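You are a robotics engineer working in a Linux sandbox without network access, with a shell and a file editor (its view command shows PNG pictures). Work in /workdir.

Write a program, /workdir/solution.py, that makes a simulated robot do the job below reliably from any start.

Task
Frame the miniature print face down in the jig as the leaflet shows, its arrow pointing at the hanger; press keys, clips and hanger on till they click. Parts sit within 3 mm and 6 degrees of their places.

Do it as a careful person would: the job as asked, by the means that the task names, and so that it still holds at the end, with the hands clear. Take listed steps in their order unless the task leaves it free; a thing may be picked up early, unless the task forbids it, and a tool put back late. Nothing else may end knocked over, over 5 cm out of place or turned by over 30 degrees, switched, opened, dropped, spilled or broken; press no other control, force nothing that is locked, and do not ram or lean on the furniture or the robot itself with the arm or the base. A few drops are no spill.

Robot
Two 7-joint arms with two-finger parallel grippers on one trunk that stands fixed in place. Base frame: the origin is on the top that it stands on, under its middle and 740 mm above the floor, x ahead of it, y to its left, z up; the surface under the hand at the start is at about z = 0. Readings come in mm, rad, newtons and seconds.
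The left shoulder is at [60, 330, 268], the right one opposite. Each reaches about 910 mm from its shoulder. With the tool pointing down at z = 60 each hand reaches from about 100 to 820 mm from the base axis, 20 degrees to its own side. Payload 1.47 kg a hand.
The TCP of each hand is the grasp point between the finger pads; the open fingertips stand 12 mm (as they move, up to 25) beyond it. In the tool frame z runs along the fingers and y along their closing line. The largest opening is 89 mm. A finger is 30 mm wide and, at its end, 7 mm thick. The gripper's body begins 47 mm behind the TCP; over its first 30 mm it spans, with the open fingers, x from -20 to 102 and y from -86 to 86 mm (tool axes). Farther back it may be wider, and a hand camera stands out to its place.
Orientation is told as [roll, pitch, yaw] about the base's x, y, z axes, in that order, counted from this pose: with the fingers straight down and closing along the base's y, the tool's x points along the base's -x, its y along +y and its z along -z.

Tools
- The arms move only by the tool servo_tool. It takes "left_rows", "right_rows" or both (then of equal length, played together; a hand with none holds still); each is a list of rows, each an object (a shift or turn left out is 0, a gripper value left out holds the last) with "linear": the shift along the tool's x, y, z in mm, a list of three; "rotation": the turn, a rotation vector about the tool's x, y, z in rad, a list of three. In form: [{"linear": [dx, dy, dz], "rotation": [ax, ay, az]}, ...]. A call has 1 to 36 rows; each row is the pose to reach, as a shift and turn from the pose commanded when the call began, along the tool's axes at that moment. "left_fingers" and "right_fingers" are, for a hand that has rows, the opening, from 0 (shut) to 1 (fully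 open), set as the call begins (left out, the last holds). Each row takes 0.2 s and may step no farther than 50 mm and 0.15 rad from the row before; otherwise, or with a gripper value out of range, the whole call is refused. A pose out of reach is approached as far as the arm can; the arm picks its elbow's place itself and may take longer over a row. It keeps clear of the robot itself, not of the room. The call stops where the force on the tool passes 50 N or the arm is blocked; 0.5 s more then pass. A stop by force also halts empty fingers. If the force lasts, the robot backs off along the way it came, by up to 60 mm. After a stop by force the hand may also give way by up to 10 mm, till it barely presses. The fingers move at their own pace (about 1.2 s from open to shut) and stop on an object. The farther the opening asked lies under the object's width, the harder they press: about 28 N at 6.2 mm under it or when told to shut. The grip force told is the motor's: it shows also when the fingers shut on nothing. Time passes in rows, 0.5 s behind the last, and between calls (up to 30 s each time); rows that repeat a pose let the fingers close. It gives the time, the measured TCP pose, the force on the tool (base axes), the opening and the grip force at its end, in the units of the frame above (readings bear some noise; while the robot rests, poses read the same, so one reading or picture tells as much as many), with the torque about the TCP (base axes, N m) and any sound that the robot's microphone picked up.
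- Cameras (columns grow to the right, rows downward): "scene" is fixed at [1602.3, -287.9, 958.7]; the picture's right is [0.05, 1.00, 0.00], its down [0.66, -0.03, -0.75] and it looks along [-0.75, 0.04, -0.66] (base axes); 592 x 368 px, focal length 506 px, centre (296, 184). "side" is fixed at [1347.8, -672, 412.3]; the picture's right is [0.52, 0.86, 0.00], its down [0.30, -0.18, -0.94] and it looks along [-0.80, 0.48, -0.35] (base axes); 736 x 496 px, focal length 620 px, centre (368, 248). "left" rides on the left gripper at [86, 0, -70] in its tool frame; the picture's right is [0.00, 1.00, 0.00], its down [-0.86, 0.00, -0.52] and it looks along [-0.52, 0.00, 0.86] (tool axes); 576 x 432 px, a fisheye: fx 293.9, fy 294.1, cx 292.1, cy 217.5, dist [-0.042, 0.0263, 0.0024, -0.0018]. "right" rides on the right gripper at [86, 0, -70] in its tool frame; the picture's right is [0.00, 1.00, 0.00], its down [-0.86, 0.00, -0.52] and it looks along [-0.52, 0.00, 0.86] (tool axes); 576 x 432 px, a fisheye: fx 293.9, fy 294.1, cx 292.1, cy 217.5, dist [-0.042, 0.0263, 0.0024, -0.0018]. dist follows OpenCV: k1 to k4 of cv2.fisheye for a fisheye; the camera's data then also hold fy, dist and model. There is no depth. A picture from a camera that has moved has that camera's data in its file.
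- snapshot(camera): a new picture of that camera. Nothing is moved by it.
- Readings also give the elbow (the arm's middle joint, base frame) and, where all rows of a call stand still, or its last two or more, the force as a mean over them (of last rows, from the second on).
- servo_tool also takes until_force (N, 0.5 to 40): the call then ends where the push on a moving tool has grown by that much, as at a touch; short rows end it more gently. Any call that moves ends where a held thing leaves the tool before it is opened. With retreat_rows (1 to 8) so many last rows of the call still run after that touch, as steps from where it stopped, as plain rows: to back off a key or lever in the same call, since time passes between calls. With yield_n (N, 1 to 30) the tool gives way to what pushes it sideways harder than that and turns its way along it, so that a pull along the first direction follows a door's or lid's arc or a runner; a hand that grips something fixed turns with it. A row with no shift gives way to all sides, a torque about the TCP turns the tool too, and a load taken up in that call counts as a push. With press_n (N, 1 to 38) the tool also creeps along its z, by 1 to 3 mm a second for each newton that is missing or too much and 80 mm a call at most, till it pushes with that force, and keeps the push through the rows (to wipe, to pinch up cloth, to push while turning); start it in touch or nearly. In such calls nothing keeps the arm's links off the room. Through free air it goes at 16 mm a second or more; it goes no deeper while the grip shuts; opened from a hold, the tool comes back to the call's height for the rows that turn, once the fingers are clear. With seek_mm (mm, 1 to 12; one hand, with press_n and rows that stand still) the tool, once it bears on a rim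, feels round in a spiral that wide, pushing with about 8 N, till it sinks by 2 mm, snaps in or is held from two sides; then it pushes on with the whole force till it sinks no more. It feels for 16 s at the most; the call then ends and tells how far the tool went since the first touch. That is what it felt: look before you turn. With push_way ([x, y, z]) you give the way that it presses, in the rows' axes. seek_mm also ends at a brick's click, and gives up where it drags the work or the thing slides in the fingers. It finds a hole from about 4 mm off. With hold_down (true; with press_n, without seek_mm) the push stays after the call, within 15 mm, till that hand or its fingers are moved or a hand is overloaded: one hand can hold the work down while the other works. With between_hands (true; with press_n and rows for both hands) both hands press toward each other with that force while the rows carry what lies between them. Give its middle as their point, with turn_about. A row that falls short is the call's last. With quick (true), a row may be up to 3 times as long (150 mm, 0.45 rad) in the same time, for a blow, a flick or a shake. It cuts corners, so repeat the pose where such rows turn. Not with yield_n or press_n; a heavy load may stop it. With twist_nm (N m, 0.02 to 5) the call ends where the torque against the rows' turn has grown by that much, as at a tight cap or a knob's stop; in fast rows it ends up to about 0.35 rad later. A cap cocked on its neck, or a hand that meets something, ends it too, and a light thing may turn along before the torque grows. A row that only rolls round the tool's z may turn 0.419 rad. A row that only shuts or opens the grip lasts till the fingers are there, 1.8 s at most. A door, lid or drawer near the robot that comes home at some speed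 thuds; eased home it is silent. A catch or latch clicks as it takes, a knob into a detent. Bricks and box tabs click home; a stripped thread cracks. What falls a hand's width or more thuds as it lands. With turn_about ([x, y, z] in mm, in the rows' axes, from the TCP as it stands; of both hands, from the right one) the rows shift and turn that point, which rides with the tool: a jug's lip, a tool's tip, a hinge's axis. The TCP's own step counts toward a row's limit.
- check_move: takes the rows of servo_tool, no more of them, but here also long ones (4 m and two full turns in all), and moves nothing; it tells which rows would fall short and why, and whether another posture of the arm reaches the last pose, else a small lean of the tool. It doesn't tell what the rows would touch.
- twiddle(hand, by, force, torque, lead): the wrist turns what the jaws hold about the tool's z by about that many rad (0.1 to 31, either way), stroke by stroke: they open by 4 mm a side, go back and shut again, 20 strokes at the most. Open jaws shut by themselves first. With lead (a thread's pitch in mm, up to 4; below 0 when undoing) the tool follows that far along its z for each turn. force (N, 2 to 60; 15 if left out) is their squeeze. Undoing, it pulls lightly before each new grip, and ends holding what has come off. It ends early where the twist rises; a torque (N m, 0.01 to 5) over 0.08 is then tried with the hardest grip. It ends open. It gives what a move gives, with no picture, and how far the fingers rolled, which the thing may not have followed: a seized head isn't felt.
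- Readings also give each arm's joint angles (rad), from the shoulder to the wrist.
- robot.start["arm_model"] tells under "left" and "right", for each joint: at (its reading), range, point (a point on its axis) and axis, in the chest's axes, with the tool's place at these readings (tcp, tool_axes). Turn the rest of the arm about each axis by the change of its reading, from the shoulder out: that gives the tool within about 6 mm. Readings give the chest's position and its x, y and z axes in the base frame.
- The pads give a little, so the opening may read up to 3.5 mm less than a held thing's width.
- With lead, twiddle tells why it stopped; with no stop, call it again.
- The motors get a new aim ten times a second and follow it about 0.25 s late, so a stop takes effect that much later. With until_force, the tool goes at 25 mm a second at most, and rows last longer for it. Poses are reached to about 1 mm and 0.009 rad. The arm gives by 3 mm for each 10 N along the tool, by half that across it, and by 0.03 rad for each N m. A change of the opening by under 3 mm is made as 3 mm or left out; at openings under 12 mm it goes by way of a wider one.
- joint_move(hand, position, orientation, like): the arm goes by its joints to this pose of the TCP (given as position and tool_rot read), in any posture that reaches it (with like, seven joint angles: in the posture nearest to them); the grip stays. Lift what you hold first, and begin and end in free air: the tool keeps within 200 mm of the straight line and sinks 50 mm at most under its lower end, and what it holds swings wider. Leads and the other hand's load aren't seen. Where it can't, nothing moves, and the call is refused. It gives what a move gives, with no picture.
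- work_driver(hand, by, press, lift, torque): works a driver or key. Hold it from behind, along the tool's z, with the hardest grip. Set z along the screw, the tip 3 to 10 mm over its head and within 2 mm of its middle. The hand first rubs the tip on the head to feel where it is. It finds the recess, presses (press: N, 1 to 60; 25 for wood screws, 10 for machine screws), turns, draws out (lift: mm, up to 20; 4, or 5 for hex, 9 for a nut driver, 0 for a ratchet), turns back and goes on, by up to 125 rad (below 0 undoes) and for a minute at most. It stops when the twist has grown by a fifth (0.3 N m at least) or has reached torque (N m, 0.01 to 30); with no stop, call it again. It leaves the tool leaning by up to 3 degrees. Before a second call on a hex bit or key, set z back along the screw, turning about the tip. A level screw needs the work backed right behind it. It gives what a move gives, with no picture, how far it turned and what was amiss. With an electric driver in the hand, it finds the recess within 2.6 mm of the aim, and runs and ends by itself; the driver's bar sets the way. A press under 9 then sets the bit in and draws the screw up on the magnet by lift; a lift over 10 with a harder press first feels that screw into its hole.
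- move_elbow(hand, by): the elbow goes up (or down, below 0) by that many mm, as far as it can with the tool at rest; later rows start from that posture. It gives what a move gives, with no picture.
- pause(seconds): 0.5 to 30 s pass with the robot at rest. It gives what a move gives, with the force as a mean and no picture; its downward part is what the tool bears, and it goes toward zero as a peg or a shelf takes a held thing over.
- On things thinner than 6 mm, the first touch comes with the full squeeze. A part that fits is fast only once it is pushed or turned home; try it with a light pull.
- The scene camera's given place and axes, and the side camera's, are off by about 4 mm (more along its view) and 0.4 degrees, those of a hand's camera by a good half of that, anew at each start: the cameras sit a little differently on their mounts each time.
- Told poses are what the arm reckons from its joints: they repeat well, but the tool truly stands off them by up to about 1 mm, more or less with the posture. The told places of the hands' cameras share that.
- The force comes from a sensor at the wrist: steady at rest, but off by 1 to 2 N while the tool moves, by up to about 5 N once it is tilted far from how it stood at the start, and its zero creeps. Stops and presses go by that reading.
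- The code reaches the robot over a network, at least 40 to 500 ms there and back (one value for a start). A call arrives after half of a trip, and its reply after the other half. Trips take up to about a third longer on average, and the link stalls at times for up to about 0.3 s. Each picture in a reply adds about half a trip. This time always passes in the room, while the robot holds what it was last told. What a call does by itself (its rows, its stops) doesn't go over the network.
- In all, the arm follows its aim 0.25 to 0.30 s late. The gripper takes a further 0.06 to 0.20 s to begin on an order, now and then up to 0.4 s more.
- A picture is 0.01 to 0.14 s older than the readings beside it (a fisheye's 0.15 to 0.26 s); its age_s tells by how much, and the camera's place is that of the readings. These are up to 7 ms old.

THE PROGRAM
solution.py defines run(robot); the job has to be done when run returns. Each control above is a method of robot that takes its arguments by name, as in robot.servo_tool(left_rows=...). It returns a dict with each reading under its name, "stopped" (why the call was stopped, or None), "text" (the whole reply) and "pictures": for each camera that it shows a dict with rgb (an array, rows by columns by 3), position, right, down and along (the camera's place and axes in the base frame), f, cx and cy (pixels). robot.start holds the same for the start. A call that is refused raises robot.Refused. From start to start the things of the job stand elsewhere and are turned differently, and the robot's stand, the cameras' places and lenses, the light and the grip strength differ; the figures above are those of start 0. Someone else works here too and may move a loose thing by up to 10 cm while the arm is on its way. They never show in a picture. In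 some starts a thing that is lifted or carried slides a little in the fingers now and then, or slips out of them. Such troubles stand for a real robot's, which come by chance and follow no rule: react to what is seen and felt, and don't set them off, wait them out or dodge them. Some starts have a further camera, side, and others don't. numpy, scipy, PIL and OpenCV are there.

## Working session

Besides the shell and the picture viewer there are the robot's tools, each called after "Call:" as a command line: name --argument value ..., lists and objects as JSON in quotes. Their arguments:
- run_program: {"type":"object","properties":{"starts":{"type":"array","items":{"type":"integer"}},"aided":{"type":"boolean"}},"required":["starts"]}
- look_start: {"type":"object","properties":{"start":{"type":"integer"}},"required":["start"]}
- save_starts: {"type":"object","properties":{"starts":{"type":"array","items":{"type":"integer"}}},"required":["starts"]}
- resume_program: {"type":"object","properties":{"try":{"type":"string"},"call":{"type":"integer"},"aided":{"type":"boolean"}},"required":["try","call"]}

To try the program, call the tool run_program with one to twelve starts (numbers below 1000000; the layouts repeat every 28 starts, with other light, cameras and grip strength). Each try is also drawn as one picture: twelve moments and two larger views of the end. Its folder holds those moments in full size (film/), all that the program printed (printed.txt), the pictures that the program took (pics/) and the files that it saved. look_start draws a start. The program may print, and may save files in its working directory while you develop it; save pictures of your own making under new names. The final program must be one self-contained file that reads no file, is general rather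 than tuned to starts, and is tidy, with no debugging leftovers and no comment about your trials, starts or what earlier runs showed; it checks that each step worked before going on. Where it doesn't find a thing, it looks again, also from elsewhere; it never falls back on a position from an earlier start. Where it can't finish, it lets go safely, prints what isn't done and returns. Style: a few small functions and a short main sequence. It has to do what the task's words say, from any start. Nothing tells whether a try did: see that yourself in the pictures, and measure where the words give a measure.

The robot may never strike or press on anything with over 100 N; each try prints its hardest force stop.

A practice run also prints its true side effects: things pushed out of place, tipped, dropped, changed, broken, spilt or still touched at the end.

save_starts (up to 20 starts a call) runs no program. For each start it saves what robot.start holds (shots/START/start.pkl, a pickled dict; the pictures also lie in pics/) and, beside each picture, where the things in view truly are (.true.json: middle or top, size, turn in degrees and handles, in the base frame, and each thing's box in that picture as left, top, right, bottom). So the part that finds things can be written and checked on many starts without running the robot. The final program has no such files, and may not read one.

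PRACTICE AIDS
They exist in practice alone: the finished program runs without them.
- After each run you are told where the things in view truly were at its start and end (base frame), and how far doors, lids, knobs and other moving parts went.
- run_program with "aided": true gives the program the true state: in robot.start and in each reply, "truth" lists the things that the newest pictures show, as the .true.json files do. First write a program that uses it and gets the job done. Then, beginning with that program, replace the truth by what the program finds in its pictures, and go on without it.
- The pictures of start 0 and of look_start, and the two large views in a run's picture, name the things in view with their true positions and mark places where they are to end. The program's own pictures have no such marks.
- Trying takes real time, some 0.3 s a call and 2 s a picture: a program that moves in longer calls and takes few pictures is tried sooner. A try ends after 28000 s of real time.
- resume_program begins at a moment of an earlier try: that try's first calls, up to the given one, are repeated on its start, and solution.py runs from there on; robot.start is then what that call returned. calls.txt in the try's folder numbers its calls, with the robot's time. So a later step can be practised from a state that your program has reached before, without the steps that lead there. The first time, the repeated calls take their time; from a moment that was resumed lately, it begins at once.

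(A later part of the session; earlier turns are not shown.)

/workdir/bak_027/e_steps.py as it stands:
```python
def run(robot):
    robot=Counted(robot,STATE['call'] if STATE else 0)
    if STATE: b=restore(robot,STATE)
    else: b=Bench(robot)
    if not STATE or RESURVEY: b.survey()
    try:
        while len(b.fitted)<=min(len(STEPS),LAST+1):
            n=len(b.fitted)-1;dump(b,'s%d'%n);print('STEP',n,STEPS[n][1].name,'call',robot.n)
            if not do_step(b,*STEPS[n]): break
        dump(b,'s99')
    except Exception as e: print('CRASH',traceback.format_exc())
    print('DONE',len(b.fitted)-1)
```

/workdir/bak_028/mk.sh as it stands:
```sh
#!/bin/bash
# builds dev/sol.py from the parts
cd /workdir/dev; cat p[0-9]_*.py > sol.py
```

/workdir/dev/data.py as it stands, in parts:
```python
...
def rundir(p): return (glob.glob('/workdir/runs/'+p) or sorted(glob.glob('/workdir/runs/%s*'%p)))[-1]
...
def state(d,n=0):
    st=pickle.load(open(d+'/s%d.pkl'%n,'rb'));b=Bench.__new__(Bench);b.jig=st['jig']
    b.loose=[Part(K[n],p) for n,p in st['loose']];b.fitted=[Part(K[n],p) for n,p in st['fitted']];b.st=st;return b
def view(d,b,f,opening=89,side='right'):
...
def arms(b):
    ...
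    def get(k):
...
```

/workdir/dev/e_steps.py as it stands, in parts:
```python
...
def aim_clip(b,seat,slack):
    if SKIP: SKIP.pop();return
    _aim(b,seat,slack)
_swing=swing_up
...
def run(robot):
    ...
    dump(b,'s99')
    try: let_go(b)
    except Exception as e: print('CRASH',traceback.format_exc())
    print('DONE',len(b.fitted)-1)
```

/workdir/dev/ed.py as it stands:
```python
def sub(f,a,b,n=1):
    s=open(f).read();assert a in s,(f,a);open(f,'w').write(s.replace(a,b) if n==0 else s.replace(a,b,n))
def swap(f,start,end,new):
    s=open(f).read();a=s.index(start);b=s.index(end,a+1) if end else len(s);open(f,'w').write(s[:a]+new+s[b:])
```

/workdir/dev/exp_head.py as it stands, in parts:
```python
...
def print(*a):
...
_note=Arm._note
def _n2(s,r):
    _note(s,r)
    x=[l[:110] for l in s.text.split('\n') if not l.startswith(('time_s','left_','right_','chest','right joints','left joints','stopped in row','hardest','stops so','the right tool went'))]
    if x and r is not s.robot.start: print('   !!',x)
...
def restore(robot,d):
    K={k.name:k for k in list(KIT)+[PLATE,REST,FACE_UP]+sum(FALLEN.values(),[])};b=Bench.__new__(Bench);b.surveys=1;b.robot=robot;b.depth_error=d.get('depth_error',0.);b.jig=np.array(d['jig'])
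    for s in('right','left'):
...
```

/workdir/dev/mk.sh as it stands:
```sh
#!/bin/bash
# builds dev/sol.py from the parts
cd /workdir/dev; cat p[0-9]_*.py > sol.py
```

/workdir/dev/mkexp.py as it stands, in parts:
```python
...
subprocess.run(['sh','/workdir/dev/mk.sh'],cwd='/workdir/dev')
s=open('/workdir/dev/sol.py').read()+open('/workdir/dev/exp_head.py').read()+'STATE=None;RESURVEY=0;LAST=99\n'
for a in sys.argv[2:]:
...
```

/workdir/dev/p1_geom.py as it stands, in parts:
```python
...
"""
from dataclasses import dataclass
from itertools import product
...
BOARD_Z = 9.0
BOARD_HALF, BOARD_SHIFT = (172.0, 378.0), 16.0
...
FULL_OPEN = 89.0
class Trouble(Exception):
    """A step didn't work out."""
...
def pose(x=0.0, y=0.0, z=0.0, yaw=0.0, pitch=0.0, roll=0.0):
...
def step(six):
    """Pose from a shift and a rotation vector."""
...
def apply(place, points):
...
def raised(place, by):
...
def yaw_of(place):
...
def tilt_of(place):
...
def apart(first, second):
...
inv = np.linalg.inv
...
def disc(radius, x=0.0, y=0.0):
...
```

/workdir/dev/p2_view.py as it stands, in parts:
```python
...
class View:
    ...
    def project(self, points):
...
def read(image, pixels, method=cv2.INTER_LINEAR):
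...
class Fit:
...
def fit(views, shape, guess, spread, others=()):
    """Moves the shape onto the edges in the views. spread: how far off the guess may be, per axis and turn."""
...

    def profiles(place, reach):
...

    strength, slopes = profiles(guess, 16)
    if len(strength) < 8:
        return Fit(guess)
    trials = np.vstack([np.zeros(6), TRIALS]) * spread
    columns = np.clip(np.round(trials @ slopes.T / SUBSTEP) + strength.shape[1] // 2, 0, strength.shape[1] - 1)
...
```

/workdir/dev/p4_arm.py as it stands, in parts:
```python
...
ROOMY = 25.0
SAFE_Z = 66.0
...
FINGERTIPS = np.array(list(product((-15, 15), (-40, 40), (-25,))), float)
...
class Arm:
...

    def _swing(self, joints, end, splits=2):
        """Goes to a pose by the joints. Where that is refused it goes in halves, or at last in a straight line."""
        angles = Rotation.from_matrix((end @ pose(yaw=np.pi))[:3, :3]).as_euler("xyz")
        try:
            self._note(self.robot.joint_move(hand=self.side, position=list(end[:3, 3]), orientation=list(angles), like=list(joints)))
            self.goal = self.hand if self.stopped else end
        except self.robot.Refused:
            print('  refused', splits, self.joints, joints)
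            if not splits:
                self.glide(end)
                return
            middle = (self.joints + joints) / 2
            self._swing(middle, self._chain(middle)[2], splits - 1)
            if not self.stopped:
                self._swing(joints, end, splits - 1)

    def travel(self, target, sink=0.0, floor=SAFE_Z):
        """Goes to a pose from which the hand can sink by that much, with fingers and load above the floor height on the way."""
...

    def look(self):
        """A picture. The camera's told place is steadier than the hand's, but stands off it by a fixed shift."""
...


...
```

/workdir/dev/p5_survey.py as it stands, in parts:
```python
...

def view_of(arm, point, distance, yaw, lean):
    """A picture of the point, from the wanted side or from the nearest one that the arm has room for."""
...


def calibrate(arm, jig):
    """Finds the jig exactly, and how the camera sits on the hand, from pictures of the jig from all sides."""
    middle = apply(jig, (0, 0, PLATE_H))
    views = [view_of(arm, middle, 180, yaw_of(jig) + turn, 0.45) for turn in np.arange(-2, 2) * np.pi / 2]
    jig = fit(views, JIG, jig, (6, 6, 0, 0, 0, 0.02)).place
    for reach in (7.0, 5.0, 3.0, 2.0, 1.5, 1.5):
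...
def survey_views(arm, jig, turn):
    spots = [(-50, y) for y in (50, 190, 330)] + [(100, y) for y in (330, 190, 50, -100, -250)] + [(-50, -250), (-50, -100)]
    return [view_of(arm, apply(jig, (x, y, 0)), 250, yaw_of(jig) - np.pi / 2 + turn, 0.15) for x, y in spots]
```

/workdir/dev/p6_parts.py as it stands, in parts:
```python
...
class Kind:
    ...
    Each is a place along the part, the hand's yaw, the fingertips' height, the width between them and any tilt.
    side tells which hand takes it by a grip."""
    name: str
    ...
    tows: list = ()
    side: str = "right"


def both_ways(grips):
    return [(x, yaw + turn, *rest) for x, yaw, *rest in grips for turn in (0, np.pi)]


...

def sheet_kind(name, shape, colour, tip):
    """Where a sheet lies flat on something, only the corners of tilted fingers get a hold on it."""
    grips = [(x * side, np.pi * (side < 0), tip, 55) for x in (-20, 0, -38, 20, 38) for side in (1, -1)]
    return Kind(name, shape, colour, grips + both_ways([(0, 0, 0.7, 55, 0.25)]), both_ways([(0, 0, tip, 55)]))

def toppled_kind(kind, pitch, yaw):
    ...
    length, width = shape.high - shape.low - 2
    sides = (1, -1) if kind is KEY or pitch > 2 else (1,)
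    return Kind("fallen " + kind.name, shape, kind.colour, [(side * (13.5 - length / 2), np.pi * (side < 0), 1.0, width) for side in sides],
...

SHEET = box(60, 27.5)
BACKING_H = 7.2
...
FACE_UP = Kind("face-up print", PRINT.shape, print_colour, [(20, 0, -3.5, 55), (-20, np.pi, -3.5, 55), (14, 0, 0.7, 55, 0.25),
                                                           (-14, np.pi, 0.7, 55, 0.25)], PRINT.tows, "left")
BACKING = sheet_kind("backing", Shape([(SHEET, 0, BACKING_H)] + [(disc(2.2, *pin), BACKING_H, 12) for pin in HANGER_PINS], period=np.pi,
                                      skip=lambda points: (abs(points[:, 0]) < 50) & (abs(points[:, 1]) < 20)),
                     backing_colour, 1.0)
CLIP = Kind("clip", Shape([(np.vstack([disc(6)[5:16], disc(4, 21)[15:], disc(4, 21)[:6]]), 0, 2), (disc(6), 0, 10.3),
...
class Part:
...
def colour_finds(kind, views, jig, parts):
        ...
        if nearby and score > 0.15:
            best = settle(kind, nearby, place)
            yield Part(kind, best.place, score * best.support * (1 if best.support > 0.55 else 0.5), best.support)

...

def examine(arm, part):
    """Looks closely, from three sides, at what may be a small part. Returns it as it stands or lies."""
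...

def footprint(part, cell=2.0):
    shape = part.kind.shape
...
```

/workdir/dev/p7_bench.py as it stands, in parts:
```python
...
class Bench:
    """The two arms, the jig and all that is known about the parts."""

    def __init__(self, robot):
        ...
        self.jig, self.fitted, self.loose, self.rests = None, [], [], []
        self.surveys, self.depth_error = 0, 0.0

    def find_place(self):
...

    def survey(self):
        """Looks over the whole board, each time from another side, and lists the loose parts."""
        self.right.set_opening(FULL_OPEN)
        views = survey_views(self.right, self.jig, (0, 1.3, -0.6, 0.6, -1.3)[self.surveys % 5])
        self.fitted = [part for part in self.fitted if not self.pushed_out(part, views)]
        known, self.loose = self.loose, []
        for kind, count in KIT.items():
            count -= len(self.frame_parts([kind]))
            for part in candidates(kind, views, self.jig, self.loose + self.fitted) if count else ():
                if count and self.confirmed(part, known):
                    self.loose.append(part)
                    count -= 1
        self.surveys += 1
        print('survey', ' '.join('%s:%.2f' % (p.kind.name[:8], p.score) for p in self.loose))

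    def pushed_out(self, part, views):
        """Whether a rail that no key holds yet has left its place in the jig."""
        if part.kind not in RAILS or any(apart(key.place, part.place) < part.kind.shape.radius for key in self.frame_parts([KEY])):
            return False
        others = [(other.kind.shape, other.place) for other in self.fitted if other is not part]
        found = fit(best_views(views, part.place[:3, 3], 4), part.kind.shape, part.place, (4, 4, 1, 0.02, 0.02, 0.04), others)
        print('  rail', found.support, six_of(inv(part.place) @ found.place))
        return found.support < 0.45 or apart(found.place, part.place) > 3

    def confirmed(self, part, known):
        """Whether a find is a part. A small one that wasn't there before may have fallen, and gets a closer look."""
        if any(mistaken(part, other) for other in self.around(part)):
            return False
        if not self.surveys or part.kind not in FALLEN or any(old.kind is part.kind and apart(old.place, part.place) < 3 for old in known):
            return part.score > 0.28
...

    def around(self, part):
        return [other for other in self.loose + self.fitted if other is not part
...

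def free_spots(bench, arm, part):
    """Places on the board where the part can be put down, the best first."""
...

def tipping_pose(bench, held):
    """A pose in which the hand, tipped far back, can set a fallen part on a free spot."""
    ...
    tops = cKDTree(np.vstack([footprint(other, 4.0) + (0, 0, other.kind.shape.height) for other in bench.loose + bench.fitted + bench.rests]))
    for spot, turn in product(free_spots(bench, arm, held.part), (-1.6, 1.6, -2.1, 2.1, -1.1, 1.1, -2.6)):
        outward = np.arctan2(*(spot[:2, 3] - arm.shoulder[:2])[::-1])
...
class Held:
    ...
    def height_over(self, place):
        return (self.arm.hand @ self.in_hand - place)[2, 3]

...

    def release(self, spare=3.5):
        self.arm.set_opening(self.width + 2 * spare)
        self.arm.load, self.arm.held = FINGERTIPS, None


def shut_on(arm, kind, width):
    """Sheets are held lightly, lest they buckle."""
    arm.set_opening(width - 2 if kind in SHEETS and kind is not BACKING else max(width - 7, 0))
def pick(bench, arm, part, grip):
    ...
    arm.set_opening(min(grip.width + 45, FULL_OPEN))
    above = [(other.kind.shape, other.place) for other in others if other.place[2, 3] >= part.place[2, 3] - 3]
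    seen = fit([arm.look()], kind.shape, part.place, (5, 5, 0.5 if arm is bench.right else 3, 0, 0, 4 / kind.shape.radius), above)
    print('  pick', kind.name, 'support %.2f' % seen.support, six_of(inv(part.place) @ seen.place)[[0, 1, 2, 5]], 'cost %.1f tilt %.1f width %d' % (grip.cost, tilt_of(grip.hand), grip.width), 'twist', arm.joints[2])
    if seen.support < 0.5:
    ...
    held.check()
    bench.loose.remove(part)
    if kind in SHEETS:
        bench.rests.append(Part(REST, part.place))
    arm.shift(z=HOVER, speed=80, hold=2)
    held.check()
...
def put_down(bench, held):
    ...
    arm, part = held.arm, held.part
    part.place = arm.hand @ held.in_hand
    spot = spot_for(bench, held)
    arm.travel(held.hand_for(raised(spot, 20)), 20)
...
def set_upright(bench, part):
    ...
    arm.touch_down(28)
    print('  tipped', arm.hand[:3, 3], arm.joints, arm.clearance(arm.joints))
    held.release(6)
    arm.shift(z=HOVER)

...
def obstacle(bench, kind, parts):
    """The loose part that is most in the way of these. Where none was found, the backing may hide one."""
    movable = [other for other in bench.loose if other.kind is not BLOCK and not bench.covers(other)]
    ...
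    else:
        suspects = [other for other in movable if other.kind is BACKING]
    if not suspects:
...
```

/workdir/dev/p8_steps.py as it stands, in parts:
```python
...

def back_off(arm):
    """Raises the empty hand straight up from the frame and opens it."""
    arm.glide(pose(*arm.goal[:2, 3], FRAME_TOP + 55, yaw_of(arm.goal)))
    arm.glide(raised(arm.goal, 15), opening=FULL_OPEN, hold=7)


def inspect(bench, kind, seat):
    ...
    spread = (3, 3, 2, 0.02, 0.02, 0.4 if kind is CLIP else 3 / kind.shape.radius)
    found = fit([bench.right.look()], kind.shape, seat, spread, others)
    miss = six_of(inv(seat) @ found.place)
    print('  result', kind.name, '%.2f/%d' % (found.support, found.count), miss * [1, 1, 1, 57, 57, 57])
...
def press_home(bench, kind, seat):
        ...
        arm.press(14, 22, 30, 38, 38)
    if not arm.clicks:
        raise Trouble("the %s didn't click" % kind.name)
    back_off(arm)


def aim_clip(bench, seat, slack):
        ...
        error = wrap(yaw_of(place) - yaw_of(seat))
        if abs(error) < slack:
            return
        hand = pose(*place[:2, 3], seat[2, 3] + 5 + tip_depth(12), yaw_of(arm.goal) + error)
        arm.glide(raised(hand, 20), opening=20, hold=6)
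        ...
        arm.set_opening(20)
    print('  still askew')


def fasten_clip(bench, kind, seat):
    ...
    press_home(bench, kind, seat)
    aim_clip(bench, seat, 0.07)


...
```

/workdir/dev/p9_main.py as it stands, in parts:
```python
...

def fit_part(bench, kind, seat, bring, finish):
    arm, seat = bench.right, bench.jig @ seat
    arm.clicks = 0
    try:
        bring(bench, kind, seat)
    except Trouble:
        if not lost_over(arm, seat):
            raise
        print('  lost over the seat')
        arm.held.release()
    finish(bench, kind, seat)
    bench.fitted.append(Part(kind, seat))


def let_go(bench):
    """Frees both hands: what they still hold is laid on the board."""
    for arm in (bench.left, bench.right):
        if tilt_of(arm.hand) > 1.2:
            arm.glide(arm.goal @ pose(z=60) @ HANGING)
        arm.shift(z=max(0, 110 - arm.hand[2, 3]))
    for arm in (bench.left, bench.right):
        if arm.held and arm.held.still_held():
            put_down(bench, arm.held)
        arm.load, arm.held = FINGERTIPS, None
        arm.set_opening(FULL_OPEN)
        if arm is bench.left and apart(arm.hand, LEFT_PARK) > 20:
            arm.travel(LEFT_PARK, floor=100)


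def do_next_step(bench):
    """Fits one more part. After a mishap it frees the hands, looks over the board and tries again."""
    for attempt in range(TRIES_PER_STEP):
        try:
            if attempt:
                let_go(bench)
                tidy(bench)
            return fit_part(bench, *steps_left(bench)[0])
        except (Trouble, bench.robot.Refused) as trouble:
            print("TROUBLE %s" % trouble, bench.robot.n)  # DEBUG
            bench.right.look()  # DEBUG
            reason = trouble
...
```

View /tmp/a.png

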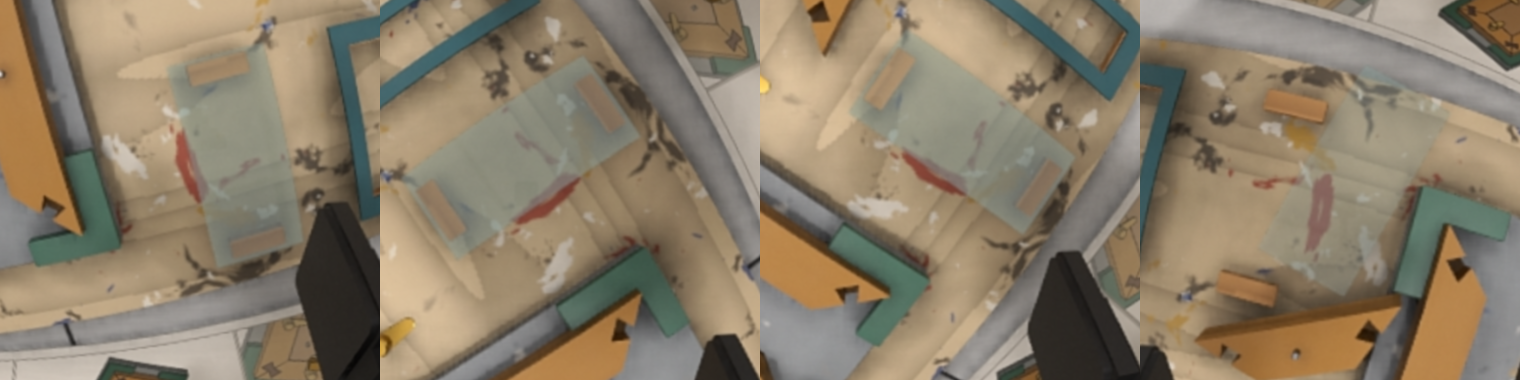

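```bash
cd /workdir/dev; cat > /tmp/e1.py <<'EOF'
from ed import *
# arm: route / travel
swap('p4_arm.py','    def travel(self','    def look(self','''    def route(self, target, sink=0.0, floor=SAFE_Z):
        """The lowest clear way to a pose, as its raised start, its raised end and the joints there; or None."""
        for rise in (0, 20, 45, 80, 130, 200, 300):
            start, end = (raised(place, max(0, floor + rise - self._lowest(place))) for place in (self.goal, target))
            first, last = self._solve(start, self.joints), self.posture(end, sink + (end - target)[2, 3])[0]
            if last is None:
                continue
            path = np.linspace(self.joints if first is None else first, last, 16)[1:]
            least = min(self.clearance(path[0]), self.clearance(last), ROOMY) - 4
            if all(self._lowest(self._chain(joints)[2]) > floor - 6 and self.clearance(joints) > least for joints in path):
                return start, end, last
        return None

    def travel(self, target, sink=0.0, floor=SAFE_Z):
        """Goes to a pose from which the hand can sink by that much, with fingers and load above the floor height on the way."""
        route = self.route(target, sink, floor)
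        if route is None:
            raise Trouble("no clear way for the %s arm" % self.side)
        start, end, joints = route
        risen = start[2, 3] < self.goal[2, 3] + 1 or self.glide(start)
        if not (risen and self._swing(joints, end) and self.glide(target, hold=2)):
            raise Trouble("the %s arm was stopped on its way" % self.side)

''')
swap('p4_arm.py','    def _swing(self','    def route(self','''    def _swing(self, joints, end, splits=2):
        """Goes to a pose by the joints. Where that is refused it goes in halves, or at last in a straight line."""
        angles = Rotation.from_matrix((end @ pose(yaw=np.pi))[:3, :3]).as_euler("xyz")
        try:
            self._note(self.robot.joint_move(hand=self.side, position=list(end[:3, 3]), orientation=list(angles), like=list(joints)))
        except self.robot.Refused:
            print('  refused', splits, self.joints, joints)
            if not splits:
                return self.glide(end)
            middle = (self.joints + joints) / 2
            return self._swing(middle, self._chain(middle)[2], splits - 1) and self._swing(joints, end, splits - 1)
        self.goal = self.hand if self.stopped else end
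        return not self.stopped

''')
swap('p5_survey.py','def view_of(','def calibrate(','''def views_of(arm, aims, distance, lean):
    """A picture for each aim, a point and a yaw: from that side or from the nearest one that the arm has room for, if any."""
    views = []
    for point, yaw in aims:
        options = [camera_pose(point, distance + farther, yaw + turn, lean + more)
                   for farther, more in ((0, 0), (0, -0.2), (60, 0.1)) for turn in (0, 0.4, -0.4, 0.9, -0.9, 1.6, -1.6)]
        hand = next((hand for gap in (15, 8, 2) for hand in options if arm.room(hand) >= gap and arm.route(hand)), None)
        if hand is not None:
            arm.travel(hand)
            views.append(arm.look())
    return views


''')
sub('p5_survey.py','''    views = [view_of(arm, middle, 180, yaw_of(jig) + turn, 0.45) for turn in np.arange(-2, 2) * np.pi / 2]
''','''    views = views_of(arm, [(middle, yaw_of(jig) + turn) for turn in np.arange(-2, 2) * np.pi / 2], 180, 0.45)
    if len(views) < 3:
        raise Trouble("the jig is out of reach")
''')
sub('p5_survey.py','''    return [view_of(arm, apply(jig, (x, y, 0)), 250, yaw_of(jig) - np.pi / 2 + turn, 0.15) for x, y in spots]''','''    return views_of(arm, [(apply(jig, (x, y, 0)), yaw_of(jig) - np.pi / 2 + turn) for x, y in spots], 250, 0.15)''')
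sub('p2_view.py','''    strength, slopes = profiles(guess, 16)
    if len(strength) < 8:
        return Fit(guess)
''','''    strength, slopes = profiles(guess, 16) if views else ((), ())
    if len(strength) < 8:
        return Fit(guess)
''')
# kinds
sub('p6_parts.py','''    side tells which hand takes it by a grip."""''','''    side tells which hand takes it by a grip. A part that lies the wrong way up is a kind of its own in the same family."""''')
sub('p6_parts.py','''    side: str = "right"
''','''    side: str = "right"
    family: object = None

    def __post_init__(self):
        self.family = self.family or self
''')
swap('p6_parts.py','    sides = (1, -1) if kind is KEY','SHEET = box','''    sides = (1, -1) if pitch > 2 else (1,)
    return Kind("fallen " + kind.name, shape, kind.colour, [(side * (13.5 - length / 2), np.pi * (side < 0), 1.0, width) for side in sides],
                both_ways([(x, 0, 1.0, width) for x in (0, -10, 10)] + [(0, np.pi / 2, 1.0, length)]), family=kind)


''')
sub('p6_parts.py','PRINT.tows, "left")','PRINT.tows, "left", PRINT)')
sub('p6_parts.py','''    return Kind(name, shape, colour, grips + both_ways([(0, 0, 0.7, 55, 0.25)]), both_ways([(0, 0, tip, 55)]))''',
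'''    return Kind(name, shape, colour, grips + both_ways((x, 0, 0.7, 55, 0.25) for x in (0, -25, 25)), both_ways([(0, 0, tip, 55)]) + list(tows))''')
sub('p6_parts.py','def sheet_kind(name, shape, colour, tip):','def sheet_kind(name, shape, colour, tip, tows=()):')
sub('p6_parts.py','backing_colour, 1.0)','backing_colour, 1.0, both_ways([(34, 0, BACKING_H + 0.3, 28.4)]))')
swap('p6_parts.py','def examine(','def footprint(','''def examine(arm, part, jig, parts):
    """Looks closely, from three sides, at what may be a small part. Returns it as it stands or lies."""
    middle = footprint(part).mean(0)
    views = views_of(arm, [(middle, yaw) for yaw in np.arange(3) * 2 * np.pi / 3], 165, 0.45)
    levels = np.unique(np.round(np.percentile(heights(middle + np.c_[disc(9), np.zeros(20)], jig, parts), (10, 90), method="nearest")))
    found = []
    for kind in [part.kind] + FALLEN[part.kind]:
        centred = pose(*-(kind.shape.low + kind.shape.high) / 2)
        rough = max((fit(views, kind.shape, pose(*middle[:2], level, yaw) @ centred, (7, 7, 1, 0, 0, 0.25))
                     for level, yaw in product(levels, np.arange(0, kind.shape.period, 0.45))), key=lambda found: found.support)
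        fine = fit(views, kind.shape, rough.place, (2, 2, 3, 0.2, 0.2, 0.1))
        best = fine if fine.support > rough.support + 0.08 else rough
        found.append(Part(kind, best.place, best.support, best.support))
    print('  examine', len(views), middle, levels, ' '.join('%s:%.2f' % (p.kind.name, p.score) for p in found))
    return max(found, key=lambda part: part.score)


''')
sub('p6_parts.py','''            best = settle(kind, nearby, place)
''','''            best = settle(kind, nearby, place)
''')
# bench
sub('p7_bench.py','''        self.surveys, self.depth_error = 0, 0.0
''','''        self.trails = {kind: [] for kind in KIT}
        self.surveys, self.depth_error, self.flaws = 0, 0.0, []
''')
sub('p7_bench.py','''    """The two arms, the jig and all that is known about the parts."""''','''    """The two arms, the jig and all that is known about the parts. trails tells where each kind was last moved from and to."""''')
swap('p7_bench.py','    def survey(self)','    def pushed_out(','''    def survey(self):
        """Looks over the whole board, each time from another side, for the loose parts that aren't where they were."""
        self.right.set_opening(FULL_OPEN)
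        views = survey_views(self.right, self.jig, (0, 1.3, -0.6, 0.6, -1.3)[self.surveys % 5])
        gone = [part for part in self.fitted if self.pushed_out(part, views)] + [part for part in self.loose if self.moved(part, views)]
        for part in gone:
            (self.loose if part in self.loose else self.fitted).remove(part)
            self.trails[part.kind.family] = [part.place] + self.trails[part.kind.family][:2]
        print('gone', [part.kind.name for part in gone])
        for kind in filter(self.missing, KIT):
            for find in candidates(kind, views, self.jig, self.loose + self.fitted, self.trails[kind]):
                self.loose += self.confirmed(find, views)
                if not self.missing(kind):
                    break
        self.surveys += 1
        print('survey', ' '.join('%s:%.2f' % (p.kind.name[:8], p.score) for p in self.loose if p.kind is not BLOCK), 'missing', [k.name for k in KIT if k is not BLOCK and self.missing(k)])

    def missing(self, kind):
        return KIT[kind] > sum(part.kind.family is kind for part in self.loose + self.fitted)

    def moved(self, part, views):
        """Whether a loose part is no longer at its place. If it is, that place is brought up to date."""
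        spread = (3, 3, 0.5, 0, 0, 3 / part.kind.shape.radius)
        found = fit(best_views(views, part.place[:3, 3], 4), part.kind.shape, part.place, spread, self.hiding(part))
        if found.support > 0.68:
            part.place = levelled(found.place)
        return found.support <= 0.68

''')
swap('p7_bench.py','    def confirmed(self','    def around(','''    def confirmed(self, find, views):
        """The part that a find turns out to be, in a list; else an empty one. A small part may have fallen, and gets a closer look."""
        if any(mistaken(find, other) for other in self.around(find)):
            return []
        if find.kind is PRINT and any(shows_picture(view, find.place) for view in best_views(views, find.place[:3, 3], 1)):
            find.kind = FACE_UP
        if not self.surveys or find.kind not in FALLEN:
            return [find] * bool(find.score > (0.17 if find.kind is PANE else 0.28))
        part = examine(self.right, find, self.jig, self.around(find))
        if part.kind in FALLEN[KEY] and self.trails[KEY] and apply(inv(part.place), self.trails[KEY][0][:3, 3])[0] > 0:
            part.place = part.place @ pose(yaw=np.pi)
        return [part] * bool(part.score > 0.6 and not any(mistaken(part, other) for other in self.around(part)))

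    def hiding(self, part):
        """Shape and pose of all that may hide some of the part."""
        return [(other.kind.shape, other.place) for other in self.around(part) if other.place[2, 3] >= part.place[2, 3] - 3]

''')
swap('p7_bench.py','def free_spots(','def tipping_pose(','''def free_spots(bench, arm, part, turns, count):
    """For each turn of the part so many places on the board where it can be put down, with their costs, the cheapest first."""
    points = ground(bench.jig @ pose(BOARD_SHIFT), BOARD_HALF, BOARD_Z, 3.0)
    free = heights(points, bench.jig, bench.loose + bench.fitted + bench.rests) <= BOARD_Z
    gaps = 3 * cv2.distanceTransform(np.uint8(free), cv2.DIST_L2, 3) * on_board(points, bench.jig, 12)
    reach, way = (np.linalg.norm(points[..., :2] - point[:2], axis=2) for point in (arm.shoulder, part.place[:3, 3]))
    spots = []
    for turn in turns:
        yaw = yaw_of(part.place) + turn
        gap = cv2.erode(gaps, np.uint8(pattern(part.kind.shape, yaw - yaw_of(bench.jig), 3.0, 5) > 0), borderValue=0)
        cost = np.where(gap > 7, 0.5 * np.maximum(35 - gap, 0) + 0.05 * np.maximum(abs(reach - 500) - 90, 0) + 0.01 * way + abs(turn), np.inf)
        for _ in range(count):
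            row, col = np.unravel_index(cost.argmin(), cost.shape)
            spots.append((cost[row, col], pose(*points[row, col], yaw)))
            cv2.circle(cost, (int(col), int(row)), 9, np.inf, -1)
    return sorted((spot for spot in spots if np.isfinite(spot[0])), key=lambda spot: spot[0])


def spot_for(bench, held):
    """The free spot where the held part is easiest to put down and to take up again."""
    arm, kind, best, least = held.arm, held.part.kind, None, 100
    now = Part(kind, arm.hand @ held.in_hand)
    for cost, spot in free_spots(bench, arm, now, np.arange(-8, 8) * np.pi / 8, 14):
        if cost > least - 3:
            break
        hand = held.hand_for(spot)
        cost += awkwardness(arm, hand) if finger_room(hand, held.width, bench.around(Part(kind, spot))) > 1 else np.inf
        again = cost < least and best_grip(bench, getattr(bench, kind.side), Part(kind, spot), fitting_grips(kind))
        if again and cost + again.cost * (kind not in SHEETS) < least:
            best, least = spot, cost + again.cost * (kind not in SHEETS)
    print('  spot', least)
    return held.part.place if best is None else best


''')
sub('p7_bench.py','''    for spot, turn in product(free_spots(bench, arm, held.part), (-1.6, 1.6, -2.1, 2.1, -1.1, 1.1, -2.6)):''',
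'''    for (_, spot), turn in product(free_spots(bench, arm, held.part, [0], 120), (-1.6, 1.6, -2.1, 2.1, -1.1, 1.1, -2.6)):''')
sub('p7_bench.py','''    def release(self, spare=3.5):
        self.arm.set_opening(self.width + 2 * spare)
        self.arm.load, self.arm.held = FINGERTIPS, None
''','''    def release(self, spare=3.5):
        self.arm.set_opening(self.width + 2 * spare)
        self.arm.load, self.arm.held = FINGERTIPS, None

    def place(self):
        return self.arm.hand @ self.in_hand
''')
sub('p7_bench.py','''    above = [(other.kind.shape, other.place) for other in others if other.place[2, 3] >= part.place[2, 3] - 3]
    seen = fit([arm.look()], kind.shape, part.place, (5, 5, 0.5 if arm is bench.right else 3, 0, 0, 4 / kind.shape.radius), above)
''','''    bench.loose.remove(part)
    bench.trails[kind.family] = [part.place]
    seen = fit([arm.look()], kind.shape, part.place, (5, 5, 0.5 if arm is bench.right else 3, 0, 0, 4 / kind.shape.radius), bench.hiding(part))
''')
sub('p7_bench.py','''    bench.loose.remove(part)
    if kind in SHEETS:
        bench.rests''','''    if kind in SHEETS and abs(part.place[2, 3] - BOARD_Z - BLOCK.shape.height) < 2:
        bench.rests''')
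sub('p7_bench.py','''    part.place = arm.hand @ held.in_hand
    spot = spot_for(bench, held)''','''    spot = spot_for(bench, held)''')
sub('p7_bench.py','''    print('  tipped', arm.hand[:3, 3], arm.joints, arm.clearance(arm.joints))
''','''    print('  tipped', arm.hand[:3, 3], arm.joints, arm.clearance(arm.joints))
    bench.trails[part.kind.family] = [held.place()]
''')
sub('p7_bench.py','''        suspects = [other for other in movable if other.kind is BACKING]''','''        suspects = [other for other in movable if other.kind is BACKING and kind.family is PRINT and other.place[2, 3] > BOARD_Z + 1]''')
sub('p7_bench.py','Where none was found, the backing may hide one.','A print that wasn\'t found may lie under the backing.')
for f in('p7_bench.py','p8_steps.py'):
    s=open(f).read().replace('self.arm.hand @ self.in_hand - place','self.place() - place').replace('arm.hand @ held.in_hand','held.place()');open(f,'w').write(s)
# steps
sub('p8_steps.py','''    found = fit([bench.right.look()], kind.shape, seat, spread, others)
''','''    view = bench.right.look()
    found = fit([view], kind.shape, seat, spread, others)
    if kind is KEY:
        dark = read(key_colour(*tints(view, bench.jig)), view.project(footprint(Part(KEY, raised(seat, KEY.shape.height)), 1.0)))
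        print('  dark', dark.mean())
        found.support *= dark.mean() > 0.4
''')
sub('p8_steps.py','''    if not arm.clicks:
        raise Trouble("the %s didn't click" % kind.name)
    back_off(arm)
''','''    back_off(arm)
    if not arm.clicks:
        inspect(bench, kind, seat)
        bench.flaws.append("a %s didn't click" % kind.name)
''')
sub('p8_steps.py','''        if abs(error) < slack:
            return
''','''        if abs(error) < slack:
            return True
''')
sub('p8_steps.py','''    print('  still askew')
''','''    return False
''')
sub('p8_steps.py','''    aim_clip(bench, seat, 0.07)
''','''    if not aim_clip(bench, seat, 0.07):
        bench.flaws.append("a clip may stand askew")
''')
swap('p9_main.py','def fit_part(',None,'''def fit_part(bench, kind, seat, bring, finish):
    arm, seat = bench.right, bench.jig @ seat
    arm.clicks = 0
    try:
        bring(bench, kind, seat)
    except Trouble:
        if not lost_over(arm, seat):
            raise
        print('  lost over the seat')
        arm.held.release()
    bench.trails[kind].append(seat)
    finish(bench, kind, seat)
    bench.fitted.append(Part(kind, seat))


def let_go(bench):
    """Frees both hands: what they still hold is laid on the board."""
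    for arm in (bench.left, bench.right):
        if arm.held and not arm.held.still_held():
            print('  lost at', arm.held.place()[:3, 3])
            bench.trails[arm.held.part.kind.family].append(arm.held.place())
            arm.load, arm.held = FINGERTIPS, None
        if tilt_of(arm.hand) > 1.2:
            arm.glide(arm.goal @ pose(z=60) @ HANGING)
        arm.shift(z=max(0, 110 - arm.hand[2, 3]))
    for arm in (bench.left, bench.right):
        if arm.held:
            put_down(bench, arm.held)
        arm.set_opening(FULL_OPEN)
        if arm is bench.left and apart(arm.hand, LEFT_PARK) > 20:
            arm.travel(LEFT_PARK, floor=100)


def do_next_step(bench):
    """Fits one more part. After a mishap it frees the hands, looks over the board and tries again."""
    for attempt in range(TRIES_PER_STEP):
        try:
            if attempt:
                let_go(bench)
                tidy(bench)
            return fit_part(bench, *steps_left(bench)[0])
        except (Trouble, bench.robot.Refused) as trouble:
            print("TROUBLE %s" % trouble, bench.robot.n)  # DEBUG
            bench.right.look()  # DEBUG
            reason = trouble
    raise Trouble(reason)


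def give_up(bench):
    """Leaves the hands empty and clear. What can't be brought to a free spot is set down right under the hand."""
    with suppress(Trouble, bench.robot.Refused):
        let_go(bench)
    for arm in (bench.left, bench.right):
        if arm.held:
            arm.touch_down(arm.hand[2, 3])
            arm.held.release()
            arm.shift(z=80)


def run(robot):
    bench = Bench(robot)
    try:
        bench.find_place()
        bench.survey()
        while steps_left(bench):
            do_next_step(bench)
    except (Trouble, robot.Refused) as trouble:
        bench.flaws.append("%s, so these are not fitted: %s" % (trouble, ", ".join(step[0].name for step in steps_left(bench))))
        if bench.fitted:
            give_up(bench)
    for flaw in bench.flaws:
        print("Not done: " + flaw)
''')
sub('p1_geom.py','from dataclasses','from contextlib import suppress\nfrom dataclasses')
sub('exp_head.py',"""'stopped in row',""","")
sub('exp_head.py',"""'the right tool went'))]""","""'the right tool went')) and 'until_force' not in l and 'push on the' not in l]""")
sub('exp_head.py',"b.surveys=1;","b.surveys=1;b.flaws=[];b.trails={k:[] for k in KIT};")
sub('e_steps.py',"""    try: let_go(b)
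    except Exception as e: print('CRASH',traceback.format_exc())
    print('DONE',len(b.fitted)-1)""","""    try:
        if steps_left(b): give_up(b)
    except Exception as e: print('CRASH',traceback.format_exc())
    print('DONE',len(b.fitted)-1,b.flaws)""")
sub('e_steps.py',"    _aim(b,seat,slack)","    return _aim(b,seat,slack)")
sub('data.py',"b.st=st;return b","b.st=st;b.rests=[Part(REST,p) for n,p in st.get('rests',[])];b.trails={k:[] for k in KIT};b.surveys=0;return b")
EOF
PYTHONPATH=. python3 /tmp/e1.py; sh mk.sh; python3 -c "import sol"; grep -rh 'stopped in row' ../runs/0[01]*/printed.txt ../runs/0*/log.txt | sed 's/[0-9]\+/N/g' | sort | uniq -c | sort -rn | head -8 | cut -c1-250
```

```text
      6    !! ["right joints allow a turn about the tool's z of: [N.N, -N.N]", 'stopped in row N (right hand): the force on the tool changed by as much as was asked; the commanded pose now l']
      2 stopped in row N (right hand): it sank and bears again, or is held from two sides; the commanded pose is now the measured one
      2   seek N.N [-N.N -N.N] stopped in row N (right hand): it sank and bears again, or is held from two sides; the commanded pose is now the measured one
      2   seek N.N [-N.N -N.N ] stopped in row N (right hand): it sank and bears again, or is held from two sides; the commanded pose is now the measured one
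      2   seek -N.N [-N.N -N.N] stopped in row N (right hand): it sank and bears again, or is held from two sides; the commanded pose is now the measured one
      1 touch r [ N.  -N.N   N. ] err [-N.N -N.N N.N] [N. N. N.] F [-N.N, N.N, N.N] w N.N N.N t N.N N.N stopped in row N (right hand): the force on the tool changed by as much as was asked; the commanded pose now lies on the row's line, as far along 
      1 touch r [ N.  -N.N   N. ] err [-N.N -N.N N.N] [ N.  N. -N.] F [-N.N, N.N, N.N] w N.N N.N t N.N N.N stopped in row N (right hand): the force on the tool changed by as much as was asked; the commanded pose now lies on the row's line, as far alo
      1 touch r [ N.  -N.N   N. ] err [-N.N  N.N N.N] [N. N. N.] F [-N.N, -N.N, N.N] w N.N N.N t N.N N.N stopped in row N (right hand): the force on the tool changed by as much as was asked; the commanded pose now lies on the row's line, as far along
```

```bash
cd /workdir/dev; python3 - <<'EOF'
from ed import *
sub('exp_head.py',"""'until_force' not in l and 'push on the' not in l]""","""'as much as was asked' not in l and 'it sank and bears' not in l]""")
sub('exp_head.py','l[:110]','l[:130]')
EOF
sh mk.sh; cat > t.py <<'EOF'
from data import *
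import builtins
for p,n,name in (('028_start11',3,'backing'),('028_start2',8,'backing'),('028_start4',8,'backing'),('028_start4',8,'clip'),('028_start7',1,'short rail'),('028_start1',1,'key'),('028_start13',4,'hanger'),('028_start13',4,'face-up print')):
    b=arms(state(rundir(p),n));part=max([q for q in b.loose if q.kind.name==name],key=lambda q:q.place[0,3]);arm=getattr(b,part.kind.side)
    g=best_grip(b,arm,part,(towing_grips(arm,part) if arm is b.right else [])+fitting_grips(part.kind))
    if g is None: print('no grip');continue
    b.loose.remove(part);b.rests.append(Part(REST,part.place)) if part.kind in SHEETS else 0
    arm.hand=raised(part.place@g.hand,50);h=Held(arm,part,inv(g.hand),g.width);t=time.time();s=spot_for(b,h)
    print(p,name,apply(inv(b.jig),part.place[:3,3]),'->',apply(inv(b.jig),s[:3,3]),'turn %.2f'%wrap(yaw_of(s)-yaw_of(part.place)),'tilt %.1f'%tilt_of(g.hand),'%.1f s'%(time.time()-t))
EOF
python3 t.py
```

```text
  spot 1.0742895440532674
028_start11 backing [-79.09 188.49   7.77] -> [ 28. 180.   0.] turn 0.00 tilt 0.0 0.1 sTraceback (most recent call last):
  File "/workdir/dev/t.py", line 4, in <module>
    b=arms(state(rundir(p),n));part=max([q for q in b.loose if q.kind.name==name],key=lambda q:q.place[0,3]);arm=getattr(b,part.kind.side)
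           ~~~~~^^^^^^^^^^^^^
  File "/workdir/dev/data.py", line 16, in state
    st=pickle.load(open(d+'/s%d.pkl'%n,'rb'));b=Bench.__new__(Bench);b.jig=st['jig']
                   ~~~~^^^^^^^^^^^^^^^^^^^^^
FileNotFoundError: [Errno 2] No such file or directory: '/workdir/runs/028_start2/s8.pkl'
```

```bash
cd /workdir/dev; sed -i "s/('028_start2',8,/('028_start2',6,/; s/('028_start7',1,/('028_start7',0,/" t.py; python3 t.py 2>&1 | tail -16
```

```text
028_start2 backing [-80.06 245.61   8.  ] -> [ 85. 246.   0.] turn 0.00 tilt 0.0 0.1 s
  spot 1.1199756597101078
028_start4 backing [-52.1  213.38   8.21] -> [ 34. 285.  -0.] turn 0.00 tilt 0.0 0.1 s
  spot 2.5673467735377975
028_start4 clip [ 161.41 -291.34   -0.  ] -> [  19. -168.   -0.] turn 0.00 tilt 0.7 0.1 s
  spot 3.1630259366533964
028_start7 short rail [ -89.93 -325.11    0.  ] -> [ -89. -321.    0.] turn 0.00 tilt 0.0 0.1 s
  spot 1.0696189093077482
028_start1 key [147.69 -69.21   0.  ] -> [  52. -117.    0.] turn 0.00 tilt 0.0 0.1 s
  spot 0.1651947681315902
028_start13 hanger [124.47 364.51  -0.  ] -> [124. 348.   0.] turn 0.00 tilt 0.0 0.1 s
Traceback (most recent call last):
  File "/workdir/dev/t.py", line 4, in <module>
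    b=arms(state(rundir(p),n));part=max([q for q in b.loose if q.kind.name==name],key=lambda q:q.place[0,3]);arm=getattr(b,part.kind.side)
                                    ~~~^^^^^^^^^^^^^^^^^^^^^^^^^^^^^^^^^^^^^^^^^^^^^^^^^^^^^^^^^^^^^^^^^^^^^
ValueError: max() iterable argument is empty
```

```bash
cd /workdir/dev; python3 mkexp.py e_steps.py; python3 -m py_compile ../solution.py
```

```text
(no output)
```

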